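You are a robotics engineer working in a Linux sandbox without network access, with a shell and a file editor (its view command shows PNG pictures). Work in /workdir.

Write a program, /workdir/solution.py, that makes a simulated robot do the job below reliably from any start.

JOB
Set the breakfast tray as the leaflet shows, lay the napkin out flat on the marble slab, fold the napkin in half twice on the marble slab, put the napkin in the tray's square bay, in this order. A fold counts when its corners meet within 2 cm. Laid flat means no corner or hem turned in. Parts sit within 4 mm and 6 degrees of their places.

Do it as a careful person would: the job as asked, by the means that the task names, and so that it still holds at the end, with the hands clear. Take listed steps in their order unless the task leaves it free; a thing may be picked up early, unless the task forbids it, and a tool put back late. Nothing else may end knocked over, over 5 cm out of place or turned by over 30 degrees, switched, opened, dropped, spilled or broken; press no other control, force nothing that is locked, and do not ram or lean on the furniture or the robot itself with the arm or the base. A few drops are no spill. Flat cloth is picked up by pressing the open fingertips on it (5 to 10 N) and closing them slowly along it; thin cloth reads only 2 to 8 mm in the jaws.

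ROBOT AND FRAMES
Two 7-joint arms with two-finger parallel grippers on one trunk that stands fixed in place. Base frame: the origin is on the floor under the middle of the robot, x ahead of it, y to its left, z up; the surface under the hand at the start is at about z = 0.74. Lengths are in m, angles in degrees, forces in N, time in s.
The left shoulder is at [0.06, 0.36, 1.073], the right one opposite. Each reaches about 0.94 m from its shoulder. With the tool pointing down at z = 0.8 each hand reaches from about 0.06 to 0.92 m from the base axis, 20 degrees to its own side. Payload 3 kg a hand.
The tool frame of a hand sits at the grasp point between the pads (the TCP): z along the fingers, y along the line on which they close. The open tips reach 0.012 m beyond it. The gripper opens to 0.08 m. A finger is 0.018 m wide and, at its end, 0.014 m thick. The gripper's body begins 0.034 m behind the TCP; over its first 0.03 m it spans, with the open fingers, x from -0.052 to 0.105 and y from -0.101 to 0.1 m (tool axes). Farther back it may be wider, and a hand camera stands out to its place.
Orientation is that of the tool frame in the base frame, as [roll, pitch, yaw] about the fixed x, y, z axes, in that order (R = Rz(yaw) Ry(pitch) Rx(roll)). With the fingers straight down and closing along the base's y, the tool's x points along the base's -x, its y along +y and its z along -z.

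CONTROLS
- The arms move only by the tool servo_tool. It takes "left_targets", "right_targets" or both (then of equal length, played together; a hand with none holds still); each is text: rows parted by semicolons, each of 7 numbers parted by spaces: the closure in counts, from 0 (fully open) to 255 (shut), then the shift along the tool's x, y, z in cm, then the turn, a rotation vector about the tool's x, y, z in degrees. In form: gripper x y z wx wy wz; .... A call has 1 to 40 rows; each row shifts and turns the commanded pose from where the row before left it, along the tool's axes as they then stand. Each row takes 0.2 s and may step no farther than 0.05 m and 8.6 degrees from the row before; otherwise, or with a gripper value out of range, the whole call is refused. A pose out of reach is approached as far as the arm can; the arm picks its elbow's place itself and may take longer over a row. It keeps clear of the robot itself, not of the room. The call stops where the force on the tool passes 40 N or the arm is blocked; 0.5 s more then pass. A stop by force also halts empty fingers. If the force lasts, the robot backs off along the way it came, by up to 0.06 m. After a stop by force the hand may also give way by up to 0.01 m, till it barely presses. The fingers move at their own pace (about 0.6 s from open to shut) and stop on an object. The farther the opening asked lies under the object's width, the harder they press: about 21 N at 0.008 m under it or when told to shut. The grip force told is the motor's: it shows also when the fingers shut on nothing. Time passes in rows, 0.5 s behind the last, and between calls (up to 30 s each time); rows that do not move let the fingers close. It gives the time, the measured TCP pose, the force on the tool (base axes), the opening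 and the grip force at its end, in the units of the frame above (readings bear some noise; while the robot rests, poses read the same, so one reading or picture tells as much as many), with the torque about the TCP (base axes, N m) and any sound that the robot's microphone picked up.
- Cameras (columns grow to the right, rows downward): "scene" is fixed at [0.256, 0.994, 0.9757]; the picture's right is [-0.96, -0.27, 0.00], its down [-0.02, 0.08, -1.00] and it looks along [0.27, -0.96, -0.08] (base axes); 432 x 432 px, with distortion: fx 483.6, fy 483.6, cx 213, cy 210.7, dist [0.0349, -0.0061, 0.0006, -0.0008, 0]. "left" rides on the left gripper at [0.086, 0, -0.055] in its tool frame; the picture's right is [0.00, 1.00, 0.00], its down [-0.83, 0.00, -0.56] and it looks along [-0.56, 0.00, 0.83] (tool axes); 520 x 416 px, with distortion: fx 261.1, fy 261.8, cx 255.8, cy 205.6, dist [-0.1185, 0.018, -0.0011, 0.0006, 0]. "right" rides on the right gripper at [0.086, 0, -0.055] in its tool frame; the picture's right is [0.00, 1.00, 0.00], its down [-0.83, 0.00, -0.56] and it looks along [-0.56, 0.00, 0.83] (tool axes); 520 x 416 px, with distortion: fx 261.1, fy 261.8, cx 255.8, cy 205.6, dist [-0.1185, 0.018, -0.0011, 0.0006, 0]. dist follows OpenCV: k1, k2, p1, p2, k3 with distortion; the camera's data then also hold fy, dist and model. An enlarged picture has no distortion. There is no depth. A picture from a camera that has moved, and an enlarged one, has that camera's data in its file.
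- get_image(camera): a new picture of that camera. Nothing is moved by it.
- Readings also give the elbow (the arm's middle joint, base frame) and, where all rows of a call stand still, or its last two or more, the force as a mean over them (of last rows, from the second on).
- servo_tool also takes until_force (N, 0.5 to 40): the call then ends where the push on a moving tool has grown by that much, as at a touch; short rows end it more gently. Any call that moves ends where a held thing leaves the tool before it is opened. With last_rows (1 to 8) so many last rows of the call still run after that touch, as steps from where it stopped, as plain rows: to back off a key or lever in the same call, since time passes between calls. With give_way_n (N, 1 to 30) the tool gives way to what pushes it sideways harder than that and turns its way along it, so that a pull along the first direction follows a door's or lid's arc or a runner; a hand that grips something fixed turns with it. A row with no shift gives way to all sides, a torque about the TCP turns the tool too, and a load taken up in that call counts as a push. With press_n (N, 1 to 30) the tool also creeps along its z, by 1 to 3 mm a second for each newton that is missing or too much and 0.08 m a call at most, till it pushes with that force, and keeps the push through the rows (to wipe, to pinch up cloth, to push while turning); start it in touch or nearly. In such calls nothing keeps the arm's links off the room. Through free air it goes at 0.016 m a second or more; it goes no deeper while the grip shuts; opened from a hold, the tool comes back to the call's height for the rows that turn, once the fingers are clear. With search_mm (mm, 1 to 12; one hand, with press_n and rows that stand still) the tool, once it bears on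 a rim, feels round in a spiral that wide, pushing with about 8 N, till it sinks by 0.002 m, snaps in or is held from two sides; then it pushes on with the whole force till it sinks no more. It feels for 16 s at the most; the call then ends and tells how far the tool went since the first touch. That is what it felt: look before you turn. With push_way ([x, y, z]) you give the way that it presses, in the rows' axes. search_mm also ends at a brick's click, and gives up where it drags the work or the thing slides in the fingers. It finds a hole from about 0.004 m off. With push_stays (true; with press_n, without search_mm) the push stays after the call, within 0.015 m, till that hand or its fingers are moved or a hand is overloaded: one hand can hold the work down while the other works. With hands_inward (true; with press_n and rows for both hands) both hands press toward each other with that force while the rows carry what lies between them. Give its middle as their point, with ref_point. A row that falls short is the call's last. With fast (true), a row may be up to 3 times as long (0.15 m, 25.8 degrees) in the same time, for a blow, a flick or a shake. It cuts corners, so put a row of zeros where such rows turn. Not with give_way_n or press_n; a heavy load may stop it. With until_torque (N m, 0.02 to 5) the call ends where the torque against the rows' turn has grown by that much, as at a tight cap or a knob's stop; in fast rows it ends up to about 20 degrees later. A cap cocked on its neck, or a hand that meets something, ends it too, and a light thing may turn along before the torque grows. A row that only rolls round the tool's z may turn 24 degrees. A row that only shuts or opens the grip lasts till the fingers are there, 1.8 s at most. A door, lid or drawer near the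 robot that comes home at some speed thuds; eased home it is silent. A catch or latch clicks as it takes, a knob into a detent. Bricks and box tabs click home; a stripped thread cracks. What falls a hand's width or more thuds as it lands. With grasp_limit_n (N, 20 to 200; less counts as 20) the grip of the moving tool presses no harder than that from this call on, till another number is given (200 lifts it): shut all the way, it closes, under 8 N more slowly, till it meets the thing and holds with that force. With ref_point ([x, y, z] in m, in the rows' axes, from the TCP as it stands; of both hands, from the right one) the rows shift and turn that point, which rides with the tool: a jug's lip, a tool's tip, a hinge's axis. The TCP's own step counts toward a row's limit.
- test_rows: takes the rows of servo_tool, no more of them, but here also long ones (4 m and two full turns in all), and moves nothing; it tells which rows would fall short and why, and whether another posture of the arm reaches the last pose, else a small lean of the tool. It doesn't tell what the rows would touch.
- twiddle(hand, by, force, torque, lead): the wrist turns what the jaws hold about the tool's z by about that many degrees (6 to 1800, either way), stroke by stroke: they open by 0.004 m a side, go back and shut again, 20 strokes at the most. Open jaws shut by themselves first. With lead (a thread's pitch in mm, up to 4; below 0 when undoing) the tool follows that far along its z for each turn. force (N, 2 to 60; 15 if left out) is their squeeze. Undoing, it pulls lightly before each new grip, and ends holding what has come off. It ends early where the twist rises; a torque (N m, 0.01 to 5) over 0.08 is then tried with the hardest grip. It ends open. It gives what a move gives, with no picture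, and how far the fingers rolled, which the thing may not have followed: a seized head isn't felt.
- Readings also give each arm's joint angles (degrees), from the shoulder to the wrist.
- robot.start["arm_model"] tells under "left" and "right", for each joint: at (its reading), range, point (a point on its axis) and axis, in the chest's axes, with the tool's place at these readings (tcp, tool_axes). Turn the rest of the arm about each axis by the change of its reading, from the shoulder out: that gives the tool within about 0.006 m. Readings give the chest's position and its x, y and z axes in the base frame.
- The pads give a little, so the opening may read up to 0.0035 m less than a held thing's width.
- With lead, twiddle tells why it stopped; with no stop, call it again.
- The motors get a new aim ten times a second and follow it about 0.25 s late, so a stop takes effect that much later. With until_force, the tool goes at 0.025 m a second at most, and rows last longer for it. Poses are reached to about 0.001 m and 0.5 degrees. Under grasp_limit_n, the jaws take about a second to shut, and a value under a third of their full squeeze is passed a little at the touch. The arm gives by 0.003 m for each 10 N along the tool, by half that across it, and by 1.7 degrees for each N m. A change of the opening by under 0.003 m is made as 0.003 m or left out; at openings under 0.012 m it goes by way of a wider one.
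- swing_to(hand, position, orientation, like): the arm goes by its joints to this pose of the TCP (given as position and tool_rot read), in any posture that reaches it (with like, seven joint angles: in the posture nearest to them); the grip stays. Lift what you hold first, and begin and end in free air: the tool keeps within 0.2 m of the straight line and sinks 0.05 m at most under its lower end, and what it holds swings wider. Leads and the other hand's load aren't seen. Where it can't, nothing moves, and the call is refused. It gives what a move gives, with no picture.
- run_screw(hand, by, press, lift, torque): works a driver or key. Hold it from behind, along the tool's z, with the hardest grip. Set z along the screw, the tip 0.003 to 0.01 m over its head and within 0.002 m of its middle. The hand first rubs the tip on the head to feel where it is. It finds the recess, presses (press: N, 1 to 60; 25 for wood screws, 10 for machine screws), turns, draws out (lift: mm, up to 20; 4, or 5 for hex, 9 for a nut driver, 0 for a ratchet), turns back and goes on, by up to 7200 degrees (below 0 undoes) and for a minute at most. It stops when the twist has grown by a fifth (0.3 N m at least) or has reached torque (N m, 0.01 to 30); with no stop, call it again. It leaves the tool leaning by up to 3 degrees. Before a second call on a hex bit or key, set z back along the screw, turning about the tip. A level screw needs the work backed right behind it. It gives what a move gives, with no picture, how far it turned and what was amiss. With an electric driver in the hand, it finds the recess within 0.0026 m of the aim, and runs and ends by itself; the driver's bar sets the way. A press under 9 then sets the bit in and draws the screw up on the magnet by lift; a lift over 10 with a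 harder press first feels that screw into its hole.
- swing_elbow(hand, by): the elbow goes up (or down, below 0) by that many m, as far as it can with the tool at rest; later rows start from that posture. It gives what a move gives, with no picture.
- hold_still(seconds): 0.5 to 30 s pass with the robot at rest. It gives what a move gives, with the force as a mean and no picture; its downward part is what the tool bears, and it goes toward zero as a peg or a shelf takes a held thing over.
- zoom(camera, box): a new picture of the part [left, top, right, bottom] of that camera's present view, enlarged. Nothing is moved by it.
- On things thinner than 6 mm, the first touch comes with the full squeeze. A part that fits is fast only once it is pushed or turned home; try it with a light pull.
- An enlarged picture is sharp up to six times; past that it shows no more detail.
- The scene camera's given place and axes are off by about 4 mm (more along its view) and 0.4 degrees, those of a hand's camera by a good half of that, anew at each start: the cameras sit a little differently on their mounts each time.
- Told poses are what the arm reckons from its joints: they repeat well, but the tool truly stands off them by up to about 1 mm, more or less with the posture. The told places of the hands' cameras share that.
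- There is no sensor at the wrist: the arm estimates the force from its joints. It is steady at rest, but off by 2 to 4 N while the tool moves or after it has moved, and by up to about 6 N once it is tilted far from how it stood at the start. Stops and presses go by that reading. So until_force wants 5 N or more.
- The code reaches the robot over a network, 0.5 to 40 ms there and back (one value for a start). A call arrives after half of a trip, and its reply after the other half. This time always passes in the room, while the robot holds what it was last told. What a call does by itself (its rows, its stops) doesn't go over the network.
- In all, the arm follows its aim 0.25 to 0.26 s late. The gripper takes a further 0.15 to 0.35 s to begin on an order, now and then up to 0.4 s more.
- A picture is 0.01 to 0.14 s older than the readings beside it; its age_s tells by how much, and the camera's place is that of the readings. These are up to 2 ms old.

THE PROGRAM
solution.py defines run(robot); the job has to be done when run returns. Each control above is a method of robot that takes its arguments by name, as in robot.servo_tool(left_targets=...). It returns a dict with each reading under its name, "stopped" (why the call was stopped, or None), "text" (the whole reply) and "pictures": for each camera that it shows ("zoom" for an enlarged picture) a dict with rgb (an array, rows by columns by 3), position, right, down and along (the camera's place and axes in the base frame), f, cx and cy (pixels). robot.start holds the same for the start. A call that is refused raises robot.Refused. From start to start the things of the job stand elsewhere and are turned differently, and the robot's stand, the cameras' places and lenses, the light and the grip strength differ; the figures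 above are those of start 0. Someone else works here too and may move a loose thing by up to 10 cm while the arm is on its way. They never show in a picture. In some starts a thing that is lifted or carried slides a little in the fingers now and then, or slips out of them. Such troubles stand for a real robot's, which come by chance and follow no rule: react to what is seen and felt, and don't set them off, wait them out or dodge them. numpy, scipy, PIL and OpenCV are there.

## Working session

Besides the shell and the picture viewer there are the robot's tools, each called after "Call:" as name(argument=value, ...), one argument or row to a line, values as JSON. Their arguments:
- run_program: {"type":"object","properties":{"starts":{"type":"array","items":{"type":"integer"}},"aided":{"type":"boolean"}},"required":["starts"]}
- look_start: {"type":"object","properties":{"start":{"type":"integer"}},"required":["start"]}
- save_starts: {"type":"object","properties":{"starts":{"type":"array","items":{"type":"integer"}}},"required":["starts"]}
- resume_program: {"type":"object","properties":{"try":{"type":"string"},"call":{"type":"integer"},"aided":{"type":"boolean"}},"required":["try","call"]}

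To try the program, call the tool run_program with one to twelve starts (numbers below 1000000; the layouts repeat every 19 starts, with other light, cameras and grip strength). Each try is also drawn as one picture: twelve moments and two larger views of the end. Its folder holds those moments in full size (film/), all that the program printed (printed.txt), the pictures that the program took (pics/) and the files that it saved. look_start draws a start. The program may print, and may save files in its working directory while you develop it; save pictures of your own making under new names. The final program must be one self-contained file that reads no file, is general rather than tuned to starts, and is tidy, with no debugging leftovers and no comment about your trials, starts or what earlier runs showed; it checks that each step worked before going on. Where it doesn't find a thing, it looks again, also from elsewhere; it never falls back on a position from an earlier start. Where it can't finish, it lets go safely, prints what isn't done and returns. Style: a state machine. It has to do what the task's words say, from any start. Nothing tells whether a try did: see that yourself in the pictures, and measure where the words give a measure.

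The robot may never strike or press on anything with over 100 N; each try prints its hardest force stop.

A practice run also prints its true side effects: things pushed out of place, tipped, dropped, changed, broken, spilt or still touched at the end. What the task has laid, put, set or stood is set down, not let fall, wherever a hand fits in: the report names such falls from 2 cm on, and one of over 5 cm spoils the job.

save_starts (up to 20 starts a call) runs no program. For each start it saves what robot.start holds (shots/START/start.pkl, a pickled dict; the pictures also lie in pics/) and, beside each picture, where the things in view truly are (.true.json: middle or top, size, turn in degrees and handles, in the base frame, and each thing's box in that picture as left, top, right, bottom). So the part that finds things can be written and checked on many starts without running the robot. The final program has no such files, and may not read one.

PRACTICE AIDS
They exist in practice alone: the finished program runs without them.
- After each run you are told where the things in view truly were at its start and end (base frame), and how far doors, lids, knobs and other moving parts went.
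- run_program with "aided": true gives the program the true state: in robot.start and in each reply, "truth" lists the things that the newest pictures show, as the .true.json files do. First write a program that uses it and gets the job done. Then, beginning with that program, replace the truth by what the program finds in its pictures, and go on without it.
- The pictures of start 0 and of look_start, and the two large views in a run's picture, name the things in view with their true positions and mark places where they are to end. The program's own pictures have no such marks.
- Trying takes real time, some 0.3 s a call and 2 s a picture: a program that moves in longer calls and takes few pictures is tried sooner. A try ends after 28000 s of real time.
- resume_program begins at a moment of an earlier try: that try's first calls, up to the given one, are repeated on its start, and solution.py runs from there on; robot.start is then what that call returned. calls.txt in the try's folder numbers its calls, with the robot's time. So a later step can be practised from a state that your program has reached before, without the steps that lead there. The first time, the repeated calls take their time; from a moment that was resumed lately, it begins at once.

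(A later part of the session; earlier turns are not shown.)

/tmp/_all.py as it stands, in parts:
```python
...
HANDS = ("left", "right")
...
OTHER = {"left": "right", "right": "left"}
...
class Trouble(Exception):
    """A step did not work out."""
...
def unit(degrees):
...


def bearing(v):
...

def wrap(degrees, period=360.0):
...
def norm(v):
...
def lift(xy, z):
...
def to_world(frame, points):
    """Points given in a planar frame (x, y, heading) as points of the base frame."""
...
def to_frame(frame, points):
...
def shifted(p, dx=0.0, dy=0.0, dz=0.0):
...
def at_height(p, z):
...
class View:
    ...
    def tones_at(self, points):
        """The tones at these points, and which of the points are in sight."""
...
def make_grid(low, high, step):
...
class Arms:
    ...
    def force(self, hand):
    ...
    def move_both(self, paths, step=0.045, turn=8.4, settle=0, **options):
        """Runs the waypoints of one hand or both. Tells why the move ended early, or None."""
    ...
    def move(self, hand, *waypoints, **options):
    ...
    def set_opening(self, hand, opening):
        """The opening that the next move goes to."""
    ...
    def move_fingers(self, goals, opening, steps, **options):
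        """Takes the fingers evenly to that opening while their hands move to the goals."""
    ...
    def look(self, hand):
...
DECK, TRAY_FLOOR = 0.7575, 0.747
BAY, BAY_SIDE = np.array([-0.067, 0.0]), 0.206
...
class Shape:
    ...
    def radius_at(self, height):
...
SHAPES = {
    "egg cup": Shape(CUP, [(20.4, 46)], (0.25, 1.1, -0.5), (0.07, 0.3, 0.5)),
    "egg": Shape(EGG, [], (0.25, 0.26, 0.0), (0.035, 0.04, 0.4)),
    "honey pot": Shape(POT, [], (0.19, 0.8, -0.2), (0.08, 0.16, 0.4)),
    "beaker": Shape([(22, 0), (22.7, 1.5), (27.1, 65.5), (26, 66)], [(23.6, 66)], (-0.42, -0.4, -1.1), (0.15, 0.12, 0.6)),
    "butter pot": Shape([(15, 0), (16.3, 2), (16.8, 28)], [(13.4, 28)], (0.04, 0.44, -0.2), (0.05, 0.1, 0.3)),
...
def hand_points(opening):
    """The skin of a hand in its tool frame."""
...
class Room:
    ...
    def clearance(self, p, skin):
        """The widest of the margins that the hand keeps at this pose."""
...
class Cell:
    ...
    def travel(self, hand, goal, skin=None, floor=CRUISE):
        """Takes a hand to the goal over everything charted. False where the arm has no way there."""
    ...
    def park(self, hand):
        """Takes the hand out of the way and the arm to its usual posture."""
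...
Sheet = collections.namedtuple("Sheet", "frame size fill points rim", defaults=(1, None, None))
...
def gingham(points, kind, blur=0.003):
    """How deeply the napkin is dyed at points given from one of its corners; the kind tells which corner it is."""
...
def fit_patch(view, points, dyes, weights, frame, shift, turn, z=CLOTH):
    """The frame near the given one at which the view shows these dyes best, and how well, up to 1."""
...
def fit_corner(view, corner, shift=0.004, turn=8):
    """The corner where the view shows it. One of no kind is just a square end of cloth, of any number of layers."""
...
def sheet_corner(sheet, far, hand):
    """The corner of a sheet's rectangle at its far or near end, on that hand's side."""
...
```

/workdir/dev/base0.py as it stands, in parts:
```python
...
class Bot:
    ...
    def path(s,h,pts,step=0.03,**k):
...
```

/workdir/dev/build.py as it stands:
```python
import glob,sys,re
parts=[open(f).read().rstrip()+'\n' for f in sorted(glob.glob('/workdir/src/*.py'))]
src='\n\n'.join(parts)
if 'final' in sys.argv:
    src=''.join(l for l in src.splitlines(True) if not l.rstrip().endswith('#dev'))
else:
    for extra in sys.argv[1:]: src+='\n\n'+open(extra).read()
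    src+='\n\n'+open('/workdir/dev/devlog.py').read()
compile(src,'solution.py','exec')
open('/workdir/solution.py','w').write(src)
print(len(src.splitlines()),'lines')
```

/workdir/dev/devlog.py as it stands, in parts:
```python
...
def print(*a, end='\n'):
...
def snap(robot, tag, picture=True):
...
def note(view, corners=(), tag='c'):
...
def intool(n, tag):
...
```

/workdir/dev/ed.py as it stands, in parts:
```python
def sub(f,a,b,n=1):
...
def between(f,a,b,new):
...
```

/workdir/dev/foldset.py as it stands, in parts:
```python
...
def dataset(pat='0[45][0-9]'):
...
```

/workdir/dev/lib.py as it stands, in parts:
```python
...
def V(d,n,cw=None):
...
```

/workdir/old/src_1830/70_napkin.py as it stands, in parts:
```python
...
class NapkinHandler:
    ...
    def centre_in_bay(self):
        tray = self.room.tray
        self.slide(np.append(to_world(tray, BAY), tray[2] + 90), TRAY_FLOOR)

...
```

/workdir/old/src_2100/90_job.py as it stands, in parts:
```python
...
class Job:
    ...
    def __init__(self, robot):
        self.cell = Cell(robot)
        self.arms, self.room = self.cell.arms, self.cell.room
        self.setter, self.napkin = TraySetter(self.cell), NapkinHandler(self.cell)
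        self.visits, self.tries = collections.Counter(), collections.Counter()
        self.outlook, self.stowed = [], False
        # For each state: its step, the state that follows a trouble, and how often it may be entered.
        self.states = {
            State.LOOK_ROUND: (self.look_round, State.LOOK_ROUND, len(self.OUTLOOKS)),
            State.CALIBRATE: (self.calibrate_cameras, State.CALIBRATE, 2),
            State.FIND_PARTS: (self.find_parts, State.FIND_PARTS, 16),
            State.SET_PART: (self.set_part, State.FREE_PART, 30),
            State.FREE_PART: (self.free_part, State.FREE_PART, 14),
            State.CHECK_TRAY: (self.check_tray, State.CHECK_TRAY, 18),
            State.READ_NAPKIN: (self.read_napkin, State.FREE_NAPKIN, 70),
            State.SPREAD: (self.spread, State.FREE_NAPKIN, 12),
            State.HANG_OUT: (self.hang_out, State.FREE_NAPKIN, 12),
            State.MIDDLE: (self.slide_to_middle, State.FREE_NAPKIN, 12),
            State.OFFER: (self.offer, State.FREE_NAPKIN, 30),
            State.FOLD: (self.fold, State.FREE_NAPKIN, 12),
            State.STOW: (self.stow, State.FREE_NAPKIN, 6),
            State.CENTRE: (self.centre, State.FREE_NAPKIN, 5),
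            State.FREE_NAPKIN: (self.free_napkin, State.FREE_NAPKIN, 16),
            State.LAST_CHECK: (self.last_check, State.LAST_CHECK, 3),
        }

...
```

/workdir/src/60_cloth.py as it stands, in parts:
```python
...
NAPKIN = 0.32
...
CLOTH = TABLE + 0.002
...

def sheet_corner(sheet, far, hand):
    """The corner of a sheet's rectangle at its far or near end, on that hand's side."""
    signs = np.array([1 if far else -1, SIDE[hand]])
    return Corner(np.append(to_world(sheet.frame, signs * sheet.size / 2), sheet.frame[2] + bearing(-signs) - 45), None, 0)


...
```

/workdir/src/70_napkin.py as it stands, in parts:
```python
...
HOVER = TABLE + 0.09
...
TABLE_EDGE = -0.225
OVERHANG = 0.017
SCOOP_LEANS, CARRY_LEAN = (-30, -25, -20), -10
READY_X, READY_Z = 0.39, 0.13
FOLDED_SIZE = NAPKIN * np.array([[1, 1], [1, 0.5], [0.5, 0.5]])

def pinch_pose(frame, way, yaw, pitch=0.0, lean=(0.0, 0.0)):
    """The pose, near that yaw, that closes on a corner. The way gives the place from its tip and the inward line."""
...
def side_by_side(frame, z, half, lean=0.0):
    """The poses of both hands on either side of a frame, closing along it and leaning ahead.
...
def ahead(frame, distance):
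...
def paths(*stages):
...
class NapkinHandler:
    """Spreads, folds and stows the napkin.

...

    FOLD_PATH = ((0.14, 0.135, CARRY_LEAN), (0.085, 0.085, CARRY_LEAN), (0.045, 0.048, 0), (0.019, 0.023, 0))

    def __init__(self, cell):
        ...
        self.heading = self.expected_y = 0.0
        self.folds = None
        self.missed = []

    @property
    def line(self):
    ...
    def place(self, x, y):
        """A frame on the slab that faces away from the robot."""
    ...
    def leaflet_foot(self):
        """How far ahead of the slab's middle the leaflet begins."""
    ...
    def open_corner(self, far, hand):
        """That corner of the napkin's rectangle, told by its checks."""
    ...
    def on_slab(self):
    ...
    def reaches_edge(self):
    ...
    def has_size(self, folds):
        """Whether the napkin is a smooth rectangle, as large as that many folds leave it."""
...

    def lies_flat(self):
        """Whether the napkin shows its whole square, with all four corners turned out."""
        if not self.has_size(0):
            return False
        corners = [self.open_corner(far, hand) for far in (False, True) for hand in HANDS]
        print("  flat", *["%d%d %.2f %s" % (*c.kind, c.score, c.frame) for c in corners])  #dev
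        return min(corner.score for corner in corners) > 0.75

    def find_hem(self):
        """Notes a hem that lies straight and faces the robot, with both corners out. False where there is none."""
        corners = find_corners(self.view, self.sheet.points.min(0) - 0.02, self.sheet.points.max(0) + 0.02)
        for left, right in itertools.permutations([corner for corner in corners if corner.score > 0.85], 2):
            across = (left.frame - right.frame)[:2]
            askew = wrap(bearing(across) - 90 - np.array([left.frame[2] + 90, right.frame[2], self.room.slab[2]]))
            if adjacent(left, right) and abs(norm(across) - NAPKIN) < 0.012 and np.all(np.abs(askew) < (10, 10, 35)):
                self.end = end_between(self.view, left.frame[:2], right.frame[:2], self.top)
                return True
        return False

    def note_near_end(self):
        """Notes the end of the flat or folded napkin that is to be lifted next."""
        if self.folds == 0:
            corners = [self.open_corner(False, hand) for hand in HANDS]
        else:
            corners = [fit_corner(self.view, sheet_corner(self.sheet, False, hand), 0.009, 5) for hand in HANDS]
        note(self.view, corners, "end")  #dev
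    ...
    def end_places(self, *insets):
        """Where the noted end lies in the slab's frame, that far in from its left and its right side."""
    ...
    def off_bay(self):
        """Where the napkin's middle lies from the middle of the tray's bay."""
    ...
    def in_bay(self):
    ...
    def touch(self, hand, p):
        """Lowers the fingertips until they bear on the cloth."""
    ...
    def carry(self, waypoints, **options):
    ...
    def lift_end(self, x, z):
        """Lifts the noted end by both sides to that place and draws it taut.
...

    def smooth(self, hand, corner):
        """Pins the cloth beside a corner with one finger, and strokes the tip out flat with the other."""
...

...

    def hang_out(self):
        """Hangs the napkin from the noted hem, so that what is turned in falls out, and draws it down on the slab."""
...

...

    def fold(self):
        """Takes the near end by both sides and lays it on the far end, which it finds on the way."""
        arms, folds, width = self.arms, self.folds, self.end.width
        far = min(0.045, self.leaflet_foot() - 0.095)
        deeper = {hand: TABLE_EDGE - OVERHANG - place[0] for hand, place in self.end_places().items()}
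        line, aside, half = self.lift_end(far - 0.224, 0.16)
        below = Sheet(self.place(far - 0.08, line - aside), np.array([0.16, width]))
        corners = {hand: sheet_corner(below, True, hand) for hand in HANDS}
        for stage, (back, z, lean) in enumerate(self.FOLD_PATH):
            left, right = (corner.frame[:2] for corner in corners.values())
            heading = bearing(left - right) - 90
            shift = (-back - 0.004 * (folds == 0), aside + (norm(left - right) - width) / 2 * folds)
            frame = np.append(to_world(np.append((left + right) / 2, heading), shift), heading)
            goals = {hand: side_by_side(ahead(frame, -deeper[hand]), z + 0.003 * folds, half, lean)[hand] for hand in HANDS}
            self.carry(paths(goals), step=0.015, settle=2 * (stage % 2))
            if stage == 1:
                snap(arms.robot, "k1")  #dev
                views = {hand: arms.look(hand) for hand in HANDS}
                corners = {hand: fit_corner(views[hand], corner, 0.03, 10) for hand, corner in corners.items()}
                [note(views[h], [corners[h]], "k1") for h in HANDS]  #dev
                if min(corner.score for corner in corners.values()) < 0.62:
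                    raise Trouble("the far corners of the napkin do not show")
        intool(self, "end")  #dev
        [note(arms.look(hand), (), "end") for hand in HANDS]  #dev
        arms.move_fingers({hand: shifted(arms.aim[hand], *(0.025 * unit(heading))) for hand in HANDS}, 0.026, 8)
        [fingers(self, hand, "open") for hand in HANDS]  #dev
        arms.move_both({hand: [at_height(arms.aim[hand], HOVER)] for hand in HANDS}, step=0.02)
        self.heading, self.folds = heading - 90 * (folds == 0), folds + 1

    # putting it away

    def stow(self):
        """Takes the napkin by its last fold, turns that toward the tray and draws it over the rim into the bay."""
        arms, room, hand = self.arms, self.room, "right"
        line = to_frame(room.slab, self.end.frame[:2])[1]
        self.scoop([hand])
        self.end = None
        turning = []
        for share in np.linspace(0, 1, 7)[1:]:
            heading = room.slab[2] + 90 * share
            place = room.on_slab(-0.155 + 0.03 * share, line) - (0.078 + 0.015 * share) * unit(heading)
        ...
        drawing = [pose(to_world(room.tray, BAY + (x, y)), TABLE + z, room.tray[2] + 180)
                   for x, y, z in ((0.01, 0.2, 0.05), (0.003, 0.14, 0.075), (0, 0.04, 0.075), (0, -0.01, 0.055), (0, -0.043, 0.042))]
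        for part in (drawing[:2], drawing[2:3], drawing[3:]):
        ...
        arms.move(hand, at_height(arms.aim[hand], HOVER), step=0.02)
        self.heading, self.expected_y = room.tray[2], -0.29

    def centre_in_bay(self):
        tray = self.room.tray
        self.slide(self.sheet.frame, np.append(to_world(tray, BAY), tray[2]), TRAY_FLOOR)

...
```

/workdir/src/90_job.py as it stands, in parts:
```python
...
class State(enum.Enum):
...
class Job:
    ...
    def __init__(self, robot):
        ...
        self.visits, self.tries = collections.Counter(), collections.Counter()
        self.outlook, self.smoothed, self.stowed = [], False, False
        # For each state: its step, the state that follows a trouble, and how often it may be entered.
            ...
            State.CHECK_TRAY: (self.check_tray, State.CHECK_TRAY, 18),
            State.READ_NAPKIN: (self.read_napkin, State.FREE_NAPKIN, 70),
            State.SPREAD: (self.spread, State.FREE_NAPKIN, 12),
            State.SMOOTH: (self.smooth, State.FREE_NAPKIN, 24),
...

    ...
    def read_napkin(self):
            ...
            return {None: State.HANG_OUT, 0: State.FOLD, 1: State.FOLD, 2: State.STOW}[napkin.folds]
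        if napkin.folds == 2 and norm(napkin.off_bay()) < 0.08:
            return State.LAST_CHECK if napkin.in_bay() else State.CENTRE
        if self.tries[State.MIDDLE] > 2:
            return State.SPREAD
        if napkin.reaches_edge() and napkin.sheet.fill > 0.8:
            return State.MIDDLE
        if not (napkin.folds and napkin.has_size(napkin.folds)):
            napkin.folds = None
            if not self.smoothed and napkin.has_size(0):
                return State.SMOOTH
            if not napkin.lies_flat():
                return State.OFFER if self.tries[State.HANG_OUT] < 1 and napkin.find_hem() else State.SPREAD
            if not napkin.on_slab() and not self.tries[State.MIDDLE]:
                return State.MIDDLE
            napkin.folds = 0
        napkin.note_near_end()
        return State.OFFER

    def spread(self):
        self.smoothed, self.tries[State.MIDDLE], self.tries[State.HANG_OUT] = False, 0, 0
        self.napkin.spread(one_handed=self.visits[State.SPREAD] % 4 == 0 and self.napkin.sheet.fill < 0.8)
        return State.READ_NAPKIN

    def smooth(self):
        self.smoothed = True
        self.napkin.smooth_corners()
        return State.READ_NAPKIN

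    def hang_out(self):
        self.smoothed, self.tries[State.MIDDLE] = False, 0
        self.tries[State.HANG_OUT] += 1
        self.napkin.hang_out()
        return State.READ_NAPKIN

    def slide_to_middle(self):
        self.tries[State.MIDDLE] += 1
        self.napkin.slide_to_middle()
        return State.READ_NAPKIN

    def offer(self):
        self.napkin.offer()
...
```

```bash
cd /workdir; cat > dev/t_fc.py <<'E'
import sys; sys.path.insert(0,'/workdir/dev')
from foldset import *
def kinds(r):
    L=open(r['d']+'/log.txt').read().split('\n'); k=None
    for l in L:
        if l.startswith('  flat'): k=[(int(a),int(b)) for a,b in re.findall(r'(\d)(\d) -?\d\.\d\d \[',l)]
        if l.strip()==r['v'][:-7]: return k
def print_fit(v,g,kind,z):
    pts=make_grid((.004,.004),(.075,.075),.003).reshape(-1,2)
    f,s=fit_patch(v,pts,gingham(pts,kind),np.ones(len(pts)),np.append(to_world(g.frame,(.014,.014)),g.frame[2]),.015,8,z)
    return f,s
if __name__=='__main__':
  for r in dataset():
    if r['tag'] in ('FOLD1','FOLD2','STOW2') and r['tag']==sys.argv[1]:
        v=V(r['d'],r['v']); S=r['S']; sh=r['sheet']; T=r['T']; k=kinds(r)
        if r['tag']=='FOLD1': sheet=Sheet(np.append(to_world(S,sh[:2]),sh[2]+90),np.array(sh[3:5][::-1])); todo=[('left',k[0]),('right',k[1])]
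        elif r['tag']=='FOLD2': sheet=Sheet(np.append(to_world(S,sh[:2]),sh[2]),np.array(sh[3:5])); todo=[('left',(k[0][0],1-k[0][1])[::-1])]
        else: sheet=Sheet(np.append(to_world(S,sh[:2]),sh[2]+90),np.array(sh[3:5][::-1])); todo=[('left',(k[0][0],1-k[0][1])[::-1])]
        out=[]
        for h,kd in todo:
            g=sheet_corner(sheet,True,h)
            c=fit_corner(v,g._replace(kind=kd[::-1]),.014,8)
            o=fit_corner(v,g,.012,6)
            f,s=print_fit(v,o,kd[::-1],.746)
            near=T[np.argsort(norm(T[:,:2]-g.frame[:2]))[:2 if r['tag']=='FOLD1' else 4]]
            D=near[:,None]-near
            out.append('%s gap %3.0f/%3.0f score %.2f out %.2f print %.2f off %-11s'%(h[0],norm(D).max()*1000,norm(D[...,:2]).max()*1000,c.score,o.score,s,np.round(to_frame(o.frame,f[:2])*1000)))
        print(r['d'][-12:],' | '.join(out),np.round(sheet.size*1000))
E
for t in FOLD1 FOLD2 STOW2; do python3 dev/t_fc.py $t; echo; done
```

```text
s/049_start1 l gap  12/ 11 score 0.92 out 0.83 print 0.86 off [5. 5.]     | r gap   9/  9 score 0.94 out 0.84 print 0.87 off [2. 3.]     [164. 332.]
/049_start10 l gap   8/  8 score 0.89 out 0.84 print 0.82 off [5. 6.]     | r gap   5/  3 score 0.82 out 0.83 print 0.89 off [5. 6.]     [162. 332.]
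/049_start15 l gap  43/ 41 score 0.65 out 0.85 print 0.36 off [33.  8.]   | r gap  47/ 47 score 0.66 out 0.85 print 0.29 off [ 6. 32.]   [163. 330.]
s/049_start3 l gap  13/ 13 score 0.81 out 0.84 print 0.82 off [3. 8.]     | r gap  11/ 10 score 0.93 out 0.86 print 0.87 off [2. 5.]     [164. 331.]
s/049_start3 l gap   8/  5 score 0.95 out 0.85 print 0.86 off [2. 4.]     | r gap   4/  4 score 0.95 out 0.85 print 0.87 off [2. 2.]     [164. 333.]
s/049_start4 l gap  22/ 20 score 0.91 out 0.85 print 0.81 off [0. 7.]     | r gap  17/ 16 score 0.93 out 0.85 print 0.85 off [2. 1.]     [164. 327.]
s/049_start5 l gap   6/  3 score 0.94 out 0.83 print 0.80 off [5. 6.]     | r gap  18/ 17 score 0.85 out 0.86 print 0.92 off [-0. 11.]   [162. 332.]
053_start191 l gap  13/ 12 score 0.89 out 0.85 print 0.84 off [1. 6.]     | r gap   3/  3 score 0.96 out 0.85 print 0.89 off [ 0. -2.]   [162. 335.]
053_start192 l gap  22/ 20 score 0.92 out 0.84 print 0.83 off [5. 6.]     | r gap  10/ 10 score 0.97 out 0.86 print 0.88 off [-1.  5.]   [168. 333.]
053_start193 l gap  12/ 12 score 0.82 out 0.83 print 0.78 off [5. 5.]     | r gap  15/ 12 score 0.94 out 0.86 print 0.86 off [2. 5.]     [166. 331.]
053_start194 l gap  12/ 10 score 0.94 out 0.83 print 0.86 off [5. 6.]     | r gap  10/ 10 score 0.96 out 0.84 print 0.87 off [1. 0.]     [165. 329.]
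053_start195 l gap   7/  1 score 0.96 out 0.83 print 0.85 off [6. 5.]     | r gap   4/  4 score 0.97 out 0.85 print 0.89 off [2. 3.]     [164. 329.]
053_start196 l gap   5/  4 score 0.95 out 0.82 print 0.83 off [3. 5.]     | r gap   5/  5 score 0.89 out 0.84 print 0.82 off [3. 4.]     [166. 330.]
053_start197 l gap   6/  6 score 0.93 out 0.83 print 0.82 off [1. 7.]     | r gap   3/  1 score 0.97 out 0.85 print 0.88 off [-0.  4.]   [162. 332.]
053_start198 l gap  17/ 16 score 0.88 out 0.83 print 0.85 off [5. 6.]     | r gap  15/ 15 score 0.86 out 0.85 print 0.91 off [4. 8.]     [166. 334.]
053_start200 l gap  24/ 23 score 0.94 out 0.83 print 0.82 off [1. 4.]     | r gap  13/  7 score 0.93 out 0.86 print 0.90 off [3. 5.]     [165. 332.]
053_start201 l gap  24/ 23 score 0.69 out 0.84 print 0.80 off [-0.  9.]   | r gap  25/ 25 score 0.69 out 0.88 print 0.67 off [23.  4.]   [163. 335.]
053_start205 l gap  20/ 18 score 0.88 out 0.82 print 0.78 off [6. 6.]     | r gap   6/  6 score 0.97 out 0.85 print 0.89 off [1. 3.]     [165. 334.]
054_start190 l gap  11/ 11 score 0.75 out 0.87 print 0.85 off [-1. 12.]   | r gap   4/  4 score 0.84 out 0.85 print 0.76 off [1. 3.]     [165. 334.]
054_start191 l gap   9/  5 score 0.92 out 0.82 print 0.84 off [4. 6.]     | r gap   8/  8 score 0.97 out 0.85 print 0.88 off [1. 3.]     [165. 331.]
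054_start192 l gap   5/  4 score 0.86 out 0.83 print 0.80 off [4. 7.]     | r gap   6/  6 score 0.96 out 0.86 print 0.86 off [-0.  4.]   [162. 334.]
054_start193 l gap   3/  3 score 0.92 out 0.82 print 0.80 off [4. 4.]     | r gap   7/  7 score 0.92 out 0.85 print 0.86 off [2. 4.]     [164. 330.]
054_start194 l gap  14/  5 score 0.95 out 0.84 print 0.86 off [4. 5.]     | r gap   2/  2 score 0.94 out 0.84 print 0.87 off [3. 3.]     [164. 329.]
054_start199 l gap   4/  4 score 0.91 out 0.82 print 0.84 off [6. 4.]     | r gap   7/  7 score 0.84 out 0.84 print 0.88 off [3. 6.]     [161. 330.]
054_start200 l gap   9/  6 score 0.96 out 0.83 print 0.87 off [3. 6.]     | r gap   3/  3 score 0.95 out 0.86 print 0.88 off [2. 5.]     [164. 330.]
054_start202 l gap  24/ 24 score 0.77 out 0.83 print 0.85 off [26.  8.]   | r gap  19/ 19 score 0.79 out 0.84 print 0.85 off [-0. 32.]   [174. 328.]
054_start205 l gap  13/ 13 score 0.86 out 0.86 print 0.85 off [-1.  8.]   | r gap   5/  4 score 0.95 out 0.84 print 0.88 off [3. 0.]     [164. 334.]
054_start207 l gap  16/ 11 score 0.87 out 0.86 print 0.84 off [1. 6.]     | r gap   5/  5 score 0.80 out 0.83 print 0.82 off [5. 3.]     [166. 334.]
054_start208 l gap   5/  2 score 0.93 out 0.84 print 0.83 off [1. 5.]     | r gap  28/ 26 score 0.55 out 0.87 print 0.83 off [-0.  8.]   [165. 333.]

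s/049_start1 l gap  18/ 18 score 0.78 out 0.87 print 0.79 off [8. 2.]     [168. 167.]
/049_start10 l gap  16/ 16 score 0.44 out 0.88 print 0.89 off [17. -0.]   [167. 166.]
/049_start15 l gap 159/159 score 0.94 out 0.83 print 0.78 off [2. 3.]     [165. 176.]
s/049_start3 l gap  19/ 19 score 0.59 out 0.85 print 0.87 off [ 3. 14.]   [164. 171.]
s/049_start4 l gap  20/ 17 score 0.45 out 0.86 print 0.85 off [14.  0.]   [169. 169.]
s/049_start5 l gap  22/ 22 score 0.91 out 0.85 print 0.90 off [ 6. -0.]   [167. 166.]
053_start191 l gap   9/  7 score 0.90 out 0.82 print 0.84 off [4. 6.]     [164. 167.]
053_start192 l gap 192/192 score 0.84 out 0.86 print 0.79 off [ 2. 30.]   [165. 174.]
053_start193 l gap  24/ 24 score 0.53 out 0.83 print 0.81 off [ 2. 14.]   [163. 172.]
053_start194 l gap  12/ 12 score 0.30 out 0.87 print 0.87 off [12.  8.]   [163. 167.]
053_start195 l gap  12/ 11 score 0.52 out 0.86 print 0.90 off [7. 9.]     [164. 171.]
053_start196 l gap   9/  9 score 0.72 out 0.85 print 0.87 off [8. 4.]     [166. 168.]
053_start197 l gap   8/  7 score 0.83 out 0.84 print 0.89 off [5. 5.]     [161. 166.]
053_start198 l gap  20/ 20 score 0.42 out 0.90 print 0.87 off [19. -2.]   [162. 171.]
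053_start200 l gap  27/ 27 score 0.56 out 0.86 print 0.70 off [14.  9.]   [168. 169.]
053_start201 l gap  29/ 28 score 0.39 out 0.83 print 0.85 off [ 4. 20.]   [164. 169.]
053_start205 l gap 200/200 score 0.79 out 0.82 print 0.85 off [ 3. 19.]   [165. 167.]
054_start190 l gap  17/ 15 score 0.92 out 0.84 print 0.88 off [5. 5.]     [160. 172.]
054_start191 l gap  11/ 10 score 0.81 out 0.83 print 0.88 off [7. 5.]     [164. 166.]
054_start192 l gap   7/  7 score 0.91 out 0.85 print 0.86 off [7. 2.]     [166. 165.]
054_start193 l gap  13/ 13 score 0.67 out 0.86 print 0.77 off [10.  0.]   [162. 167.]
054_start194 l gap  13/ 13 score 0.86 out 0.87 print 0.88 off [11. -1.]   [165. 165.]
054_start199 l gap   9/  9 score 0.76 out 0.87 print 0.89 off [10. -0.]   [164. 165.]
054_start200 l gap  15/ 14 score 0.65 out 0.85 print 0.92 off [6. 8.]     [162. 170.]
054_start202 l gap  28/ 28 score 0.94 out 0.84 print 0.86 off [3. 5.]     [165. 180.]
054_start205 l gap  12/ 12 score 0.86 out 0.82 print 0.85 off [1. 8.]     [162. 164.]
054_start207 l gap  16/ 16 score 0.92 out 0.83 print 0.84 off [5. 2.]     [162. 174.]
054_start208 l gap  13/ 10 score 0.92 out 0.84 print 0.83 off [5. 4.]     [163. 169.]

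s/049_start1 l gap  24/ 20 score 0.51 out 0.83 print 0.83 off [15.  4.]   [168. 164.]
/049_start15 l gap  88/ 88 score 0.61 out 0.84 print 0.74 off [ 5. 17.]   [180. 170.]
053_start191 l gap   8/  6 score 0.96 out 0.84 print 0.87 off [3. 6.]     [171. 170.]
053_start192 l gap 188/188 score 0.86 out 0.86 print 0.80 off [ 3. 29.]   [168. 174.]
053_start193 l gap  17/ 17 score 0.58 out 0.84 print 0.85 off [ 1. 17.]   [171. 174.]
053_start194 l gap  24/ 24 score 0.30 out 0.87 print 0.90 off [19. 13.]   [177. 172.]
053_start195 l gap  16/ 16 score 0.42 out 0.86 print 0.92 off [ 8. 18.]   [174. 176.]
053_start196 l gap   8/  8 score 0.62 out 0.86 print 0.89 off [6. 6.]     [168. 172.]
053_start197 l gap  17/ 17 score 0.44 out 0.81 print 0.91 off [16.  6.]   [171. 168.]
053_start198 l gap  25/ 25 score 0.36 out 0.87 print 0.90 off [19. -0.]   [184. 168.]
053_start200 l gap  34/ 34 score 0.62 out 0.87 print 0.58 off [24.  3.]   [186. 186.]
053_start201 l gap  23/ 23 score 0.35 out 0.77 print 0.75 off [16. 23.]   [172. 204.]
053_start205 l gap 201/200 score 0.82 out 0.83 print 0.89 off [ 3. 21.]   [174. 167.]
054_start190 l gap  15/ 15 score 0.94 out 0.84 print 0.90 off [3. 5.]     [167. 173.]
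054_start191 l gap  11/  9 score 0.80 out 0.84 print 0.91 off [5. 7.]     [168. 170.]
054_start193 l gap  16/ 15 score 0.43 out 0.82 print 0.86 off [13.  6.]   [170. 168.]
054_start194 l gap  17/ 15 score 0.32 out 0.88 print 0.90 off [12.  2.]   [171. 165.]
054_start199 l gap  11/ 11 score 0.46 out 0.87 print 0.91 off [13.  1.]   [170. 165.]
054_start200 l gap  13/ 11 score 0.68 out 0.85 print 0.94 off [7. 6.]     [166. 170.]
054_start202 l gap  36/ 35 score 0.61 out 0.86 print 0.87 off [13.  5.]   [169. 183.]
054_start205 l gap   8/  8 score 0.86 out 0.83 print 0.86 off [2. 8.]     [169. 167.]
054_start207 l gap  16/ 16 score 0.90 out 0.84 print 0.87 off [3. 6.]     [168. 177.]
054_start208 l gap  10/  8 score 0.76 out 0.87 print 0.86 off [8. 7.]     [166. 170.]
```

```bash
cd /workdir; cp -r src old/src_2215; cat dev/ed.py; cat > /tmp/e1.py <<'E'
import sys; sys.path.insert(0,'/workdir/dev')
from ed import *
# cloth: the print of the top layer
sub('60_cloth.py','''def sheet_corner(sheet, far, hand):''','''def layer_shift(view, corner):
    """How far the top layer's corner lies within the outline of a folded napkin, told by the place of its checks."""
    outline = fit_corner(view, corner._replace(kind=None), 0.012, 6).frame
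    points = make_grid((0.004, 0.004), (0.075, 0.075), 0.003).reshape(-1, 2)
    guess = np.append(to_world(outline, (0.014, 0.014)), outline[2])
    frame, _ = fit_patch(view, points, gingham(points, corner.kind), np.ones(len(points)), guess, 0.015, 8, CLOTH + 0.004)
    return to_frame(outline, frame[:2]).max()


def sheet_corner(sheet, far, hand):''')
f='70_napkin.py'
sub(f,'''FOLDED_SIZE = NAPKIN''','''WELL_OUT = 0.8
FOLDED_SIZE = NAPKIN''')
sub(f,'''        self.folds = None
        self.missed = []
''','''        self.folds = None
        self.kinds = {}
        self.missed = []
''')
between(f,'''    def lies_flat(self):''','''    def find_hem(self):''','''    def lies_flat(self):
        """Whether the napkin shows its whole square, with all four corners turned out. Notes which is which."""
        if not self.has_size(0):
            return False
        corners = {(far, hand): self.open_corner(far, hand) for far in (False, True) for hand in HANDS}
        print("  flat", *["%d%d %.2f %s" % (*c.kind, c.score, c.frame) for c in corners.values()])  #dev
        self.kinds = {hand: corners[False, hand].kind for hand in HANDS}
        return min(corner.score for corner in corners.values()) > WELL_OUT

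    def corners_meet(self, slack=0.0):
        """Whether the corners that the last fold laid on top have come to lie on those below."""
        if self.folds == 1:
            sheet = Sheet(self.sheet.frame + [0, 0, 90], self.sheet.size[::-1])
            tops = [sheet_corner(sheet, True, hand)._replace(kind=kind[::-1]) for hand, kind in self.kinds.items()]
            print("  tips", [round(fit_corner(self.view, top, 0.014, 8).score, 2) for top in tops])  #dev
            if min(fit_corner(self.view, top, 0.014, 8).score for top in tops) < 0.7:
                return False
        else:
            sheet, (along_hem, along_side) = self.sheet, self.kinds["left"]
            tops = [sheet_corner(sheet, True, "left")._replace(kind=(along_hem, 1 - along_side))]
        shift = max(layer_shift(self.view, top) for top in tops)
        print("  meet", round(shift * 1000), np.round(sheet.size * 1000))  #dev
        return shift < 0.0185 + slack and sheet.size[0] < 0.177 + slack

''')
between(f,'''    def smooth(self, hand, corner):''','''    def hang_out(self):''','''    def smooth(self, hand, corner, turned_in):
        """Pins the cloth beside a corner with one finger, and strokes the tip out flat with the other.

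        A tip that is turned in gets a long stroke, which meets it head on where there is room for that.
        """
        arms, hem = self.arms, 0 if abs(wrap(corner.frame[2] - self.heading, 180)) > 45 else 90
        ways = [(0.006, 0.006, 45), (0, 0.024, 0) if hem == 0 else (0.024, 0, 90)] if turned_in else []
        ways.append((0, 0.011, 0) if hem == 0 else (0.011, 0, 90))
        opening = 0.078 if turned_in else 0.055
        for way, pitch in itertools.product(ways, (0, -8, -16)):
            inward = unit(corner.frame[2] + way[2])
            end = shifted(pinch_pose(corner.frame, way, 0, pitch, 1.4 * inward), *(opening / 2 * inward))
            start = shifted(end, *((opening / 2 - 0.0045) * inward))
            if self.room.clearance(shifted(end, dz=0.007), hand_points(opening)):
                arms.set_opening(hand, 0.013)
                if self.cell.travel(hand, at_height(start, HOVER)):
                    self.touch(hand, start)
                    arms.move_fingers({hand: at_height(end, arms.aim[hand][2])}, opening, round(opening / 0.006), press_n=4)
                    print("  smooth", way, pitch, arms.aim[hand], arms.opening(hand), arms.force(hand))  #dev
                    arms.move(hand, at_height(arms.aim[hand], HOVER), step=0.02)
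                    return
        print("  NOROOM")  #dev

    def smooth_corners(self, again):
        """Smooths the corners that do not lie well, and at first also the far ones, which have been pinched."""
        for hand, far in itertools.product(("right", "left"), (True, False)):
            corner = self.open_corner(far, hand)
            if corner.score < 0.88 or (far and not again):
                self.cell.park(OTHER[hand])
                self.smooth(hand, corner, corner.score < WELL_OUT and (again or not far))

''')
between(f,'''    def fold(self):''','''    # putting it away''','''    def fold(self):
        """Takes the near end by both sides and lays it on the far end, which it finds on the way.

        Where the lower layer has been drawn along, the end is lifted and laid once more.
        """
        arms, folds, width = self.arms, self.folds, self.end.width
        far = min(0.045, self.leaflet_foot() - 0.095)
        deeper = {hand: TABLE_EDGE - OVERHANG - place[0] for hand, place in self.end_places().items()}
        line, aside, half = self.lift_end(far - 0.224, 0.16)

        def carry_over(corners, stages):
            left, right = (corner.frame[:2] for corner in corners.values())
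            end = np.append((left + right) / 2, bearing(left - right) - 90)
            end[:2] = to_world(end, (-0.004 * (folds == 0), aside + (norm(left - right) - width) / 2 * folds))
            for stage, (back, z, lean) in enumerate(stages):
                goals = {hand: side_by_side(ahead(end, -back - deeper[hand]), z + 0.003 * folds, half, lean)[hand] for hand in HANDS}
                self.carry(paths(goals), step=0.015, settle=2 * (stage == len(stages) - 1))
            return end[2]

        below = Sheet(self.place(far - 0.08, line - aside), np.array([0.16, width]))
        corners = {hand: sheet_corner(below, True, hand) for hand in HANDS}
        carry_over(corners, self.FOLD_OVER)
        snap(arms.robot, "k1")  #dev
        corners = self.far_corners(corners, 0.0, 0.03)
        heading = carry_over(corners, self.FOLD_DOWN)
        for _ in range(2):
            intool(self, "end")  #dev
            seen = self.far_corners(corners, 0.012, 0.024)
            drawn = {hand: (seen[hand].frame - corners[hand].frame)[:2] @ unit(heading) for hand in HANDS}
            print("  drawn", [round(d * 1000) for d in drawn.values()])  #dev
            if sum(drawn.values()) < 0.026:
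                break
            corners = {hand: c._replace(frame=c.frame + lift(drawn[hand] * unit(heading), 0)) for hand, c in corners.items()}
            heading = carry_over(corners, self.FOLD_AGAIN + self.FOLD_DOWN)
        arms.move_fingers({hand: shifted(arms.aim[hand], *(0.025 * unit(heading))) for hand in HANDS}, 0.026, 8)
        arms.move_both({hand: [at_height(arms.aim[hand], HOVER)] for hand in HANDS}, step=0.02)
        self.heading, self.folds = heading - 90 * (folds == 0), folds + 1

    def far_corners(self, corners, farther, doubt):
        """The corners of the lower layer, where the hands see them beside the layer that they hold."""
        views = {hand: self.arms.look(hand) for hand in HANDS}
        seen = {hand: fit_corner(views[hand], corner._replace(frame=corner.frame + [farther, 0, 0]), doubt, 330 * doubt)
                for hand, corner in corners.items()}
        [note(views[h], [seen[h]], "end" if farther else "k1") for h in HANDS]  #dev
        if min(corner.score for corner in seen.values()) < 0.62:
            raise Trouble("the far corners of the napkin do not show")
        return seen

''')
sub(f,'''    FOLD_PATH = ((0.14, 0.135, CARRY_LEAN), (0.085, 0.085, CARRY_LEAN), (0.045, 0.048, 0), (0.019, 0.023, 0))
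''','''    # The stages of a fold: how far the hands are short of the far end, how high, and how they lean.
    FOLD_OVER = ((0.14, 0.135, CARRY_LEAN), (0.085, 0.085, CARRY_LEAN))
    FOLD_DOWN = ((0.045, 0.048, 0), (0.019, 0.023, 0))
    FOLD_AGAIN = ((0.1, 0.08, CARRY_LEAN), (0.085, 0.125, CARRY_LEAN))
''')
sub(f,'(0, -0.043, 0.042)','(0, -0.05, 0.042)')
sub(f,'self.heading, self.expected_y = room.tray[2], -0.29','self.heading, self.expected_y = room.tray[2] + 90, -0.29')
sub(f,'np.append(to_world(tray, BAY), tray[2]), TRAY_FLOOR)','np.append(to_world(tray, BAY), tray[2] + 90), TRAY_FLOOR)')
E
python3 /tmp/e1.py; grep -n "kd\[::-1\]\|todo" dev/t_fc.py | head
```

```text
def sub(f,a,b,n=1):
    f='/workdir/src/'+f
    s=open(f).read(); assert a in s,(f,a); open(f,'w').write(s.replace(a,b,n))
def between(f,a,b,new):
    f='/workdir/src/'+f
    s=open(f).read(); i=s.index(a); j=s.index(b,i) if b else len(s); open(f,'w').write(s[:i]+new+s[j:])
16:        if r['tag']=='FOLD1': sheet=Sheet(np.append(to_world(S,sh[:2]),sh[2]+90),np.array(sh[3:5][::-1])); todo=[('left',k[0]),('right',k[1])]
17:        elif r['tag']=='FOLD2': sheet=Sheet(np.append(to_world(S,sh[:2]),sh[2]),np.array(sh[3:5])); todo=[('left',(k[0][0],1-k[0][1])[::-1])]
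18:        else: sheet=Sheet(np.append(to_world(S,sh[:2]),sh[2]+90),np.array(sh[3:5][::-1])); todo=[('left',(k[0][0],1-k[0][1])[::-1])]
20:        for h,kd in todo:
22:            c=fit_corner(v,g._replace(kind=kd[::-1]),.014,8)
24:            f,s=print_fit(v,o,kd[::-1],.746)
```

```bash
cd /workdir; cat > /tmp/e2.py <<'E'
import sys; sys.path.insert(0,'/workdir/dev')
from ed import *
f='70_napkin.py'
sub(f,'''        return shift < 0.0185 + slack and sheet.size[0] < 0.177 + slack
''','''        return max(shift - 0.001, *(self.sheet.size - FOLDED_SIZE[self.folds])) < 0.0175 + slack
''')
f='90_job.py'
between(f,'''        if napkin.folds == 2 and norm(napkin.off_bay()) < 0.08:''','''    def slide_to_middle(self):''','''        if napkin.folds == 2 and norm(napkin.off_bay()) < 0.08:
            if not napkin.in_bay() and self.visits[State.CENTRE] < 3:
                return State.CENTRE
            return State.LAST_CHECK if napkin.in_bay() and napkin.corners_meet(0.008) else State.SPREAD
        if self.tries[State.MIDDLE] > 2:
            return State.SPREAD
        if napkin.reaches_edge() and napkin.sheet.fill > 0.8:
            return State.MIDDLE
        if not (napkin.folds and napkin.has_size(napkin.folds) and napkin.corners_meet()):
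            napkin.folds = None
            if not (self.tries[State.SMOOTH] and napkin.lies_flat()):
                if napkin.has_size(0) and self.tries[State.SMOOTH] < 2:
                    return State.SMOOTH
                return State.OFFER if not self.tries[State.HANG_OUT] and napkin.find_hem() else State.SPREAD
            if not napkin.on_slab() and not self.tries[State.MIDDLE]:
                return State.MIDDLE
            napkin.folds = 0
        napkin.note_near_end()
        return State.OFFER

    def spread(self):
        """Spreads the napkin with both hands. One that lies folded, or will not open, is shaken out with one."""
        for state in (State.SMOOTH, State.MIDDLE, State.HANG_OUT):
            self.tries[state] = 0
        sheet = self.napkin.sheet
        folded = sheet.fill > 0.86 and sheet.size.min() < 0.19
        self.napkin.spread(one_handed=folded or (self.visits[State.SPREAD] % 4 == 0 and sheet.fill < 0.8))
        return State.READ_NAPKIN

    def smooth(self):
        self.tries[State.SMOOTH] += 1
        self.napkin.smooth_corners(again=self.tries[State.SMOOTH] > 1)
        return State.READ_NAPKIN

    def hang_out(self):
        self.tries[State.SMOOTH] = self.tries[State.MIDDLE] = 0
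        self.tries[State.HANG_OUT] += 1
        self.napkin.hang_out()
        return State.READ_NAPKIN

''')
sub(f,'self.outlook, self.smoothed, self.stowed = [], False, False','self.outlook, self.stowed = [], False')
sub(f,'State.READ_NAPKIN: (self.read_napkin, State.FREE_NAPKIN, 70)','State.READ_NAPKIN: (self.read_napkin, State.FREE_NAPKIN, 120)')
sub(f,'State.SPREAD: (self.spread, State.FREE_NAPKIN, 12)','State.SPREAD: (self.spread, State.FREE_NAPKIN, 24)')
E
python3 /tmp/e2.py; python3 dev/build.py; cat dev/lib.py; ls runs/042_start190/*.pkl | sed 's/.*\///' | tr '\n' ' ' | cut -c1-900
```

```text
2357 lines
import sys,pickle,glob,os,json,time
import numpy as np, cv2
sys.path.insert(0,'/workdir/dev')
from mont import mont
np.set_printoptions(precision=4, suppress=True, linewidth=200)
def source(upto='9'):
    g={}
    src='\n\n'.join(open(f).read() for f in sorted(glob.glob('/workdir/src/*.py')) if os.path.basename(f)<upto+'~')
    open('/tmp/_all.py','w').write(src)
    exec(compile(src,'/tmp/_all.py','exec'),g)
    return g
G=source()
globals().update({k:v for k,v in G.items() if not k.startswith('__')})
def V(d,n,cw=None):
    if not d.startswith('/'): d='/workdir/runs/'+d
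    x=pickle.load(open(f'{d}/{n}.pkl','rb'))
    if cw is None: cw=x.get('cw',(np.zeros(9),np.array([.11,.12])))
    return View(x['pic'],x['tool'],x['opening'],*cw)
NM={'blue coffee beaker':'beaker','small honey pot':'honey pot','yellow egg cup':'egg cup','boiled egg':'egg','salt shaker':'salt shaker','pepper shaker':'pepper shaker','green butter pot':'butter pot','wooden egg rest':'egg rest'}
def up(im): return np.ascontiguousarray(im[::-1,::-1])
def lab(im,t):
    im=np.ascontiguousarray(im); cv2.putText(im,str(t),(5,20),0,.6,(0,255,0),2); return im
c00.pkl c01.pkl c02.pkl c04.pkl c05.pkl c08.pkl c09.pkl c10.pkl c11.pkl c15.pkl c16.pkl c17.pkl c19.pkl c20.pkl c24.pkl c25.pkl c26.pkl c28.pkl c31.pkl c32.pkl c33.pkl c35.pkl c36.pkl c40.pkl c41.pkl c42.pkl c43.pkl c47.pkl c48.pkl c49.pkl c50.pkl c54.pkl c55.pkl c56.pkl c59.pkl c60.pkl c61.pkl c63.pkl c64.pkl c65.pkl c67.pkl c68.pkl c69.pkl c71.pkl c72.pkl c73.pkl c75.pkl done106_egg cup.pkl done110_egg.pkl done117_honey pot.pkl done121_beaker.pkl done129_butter pot.pkl done136_salt shaker.pkl done140_pepper shaker.pkl down101_egg cup.pkl down104_egg cup.pkl down108_egg.pkl down112_honey pot.pkl down115_honey pot.pkl down119_beaker.pkl down123_butter pot.pkl down127_butter pot.pkl down131_salt shaker.pkl down134_salt shaker.pkl down138_pepper shaker.pkl held102_egg cup.pkl held113_honey pot.pkl held125_butter pot.pkl held132_salt shaker.pkl hover100_egg cup.pkl hover103_egg cup.pkl hove
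```

```bash
cd /workdir; cat > dev/t_flank.py <<'E'
import sys; sys.path.insert(0,'/workdir/dev')
from clib import *
import re, collections
R=collections.defaultdict(list)
for d in sorted(glob.glob('/workdir/runs/042_start*')):
    hov=re.findall(r'  hover (.*?) \[(.*?)\] \[.*\] (\S+)',open(d+'/log.txt').read())
    fs=sorted(glob.glob(d+'/hover*.pkl'))
    for f,(n,p,s) in zip(fs,hov):
        if float(s)<.6: continue
        v=V(d,os.path.basename(f)[:-4]); foot=np.array(p.split(),float); sh=SHAPES[n]
        b=bearing(v.position[:2]-foot[:2]); hs=np.linspace(.15,.85,8)*sh.height
        pts=np.array([foot+lift(sh.radius_at(h)*unit(b+a),h) for h in hs for a in (-30,0,30)])
        t,seen=v.tones_at(pts); ar=v.tones_at(foot+lift((sh.radius+.012)*unit(b+np.array([-80,-40,40,80])),0))[0]
        R[n].append(t[seen].mean(0)-np.median(ar,0)*[0,0,1])
for n,x in R.items(): print(n,np.round(np.mean(x,0),2),np.round(np.std(x,0),2),np.round(np.min(x,0),2),np.round(np.max(x,0),2),SHAPES[n].tint)
E
python3 dev/t_flank.py
```

```text
egg cup [ 0.24  1.01 -0.28] [0.03 0.22 0.12] [ 0.19  0.69 -0.43] [0.29 1.62 0.01] [ 0.25  1.1  -0.5 ]
egg [ 0.24  0.24 -0.05] [0.04 0.04 0.16] [ 0.19  0.18 -0.31] [0.31 0.31 0.29] [0.25 0.26 0.  ]
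honey pot [ 0.2   0.37 -0.11] [0.05 0.09 0.15] [ 0.12  0.25 -0.34] [0.29 0.66 0.2 ] [ 0.19  0.8  -0.2 ]
beaker [-0.07 -0.19 -0.24] [0.08 0.07 0.1 ] [-0.15 -0.28 -0.44] [ 0.16 -0.05 -0.1 ] [-0.42 -0.4  -1.1 ]
butter pot [-0.1   0.38 -0.53] [0.11 0.14 0.12] [-0.29  0.1  -0.75] [ 0.14  0.58 -0.27] [ 0.04  0.44 -0.2 ]
salt shaker [0.06 0.05 0.25] [0.05 0.07 0.13] [-0.03 -0.04  0.08] [0.17 0.22 0.53] [0.02 0.02 0.3 ]
pepper shaker [ 0.14  0.12 -0.6 ] [0.09 0.1  0.08] [-0.01 -0.06 -0.7 ] [ 0.28  0.29 -0.39] [ 0.03  0.   -0.65]
```

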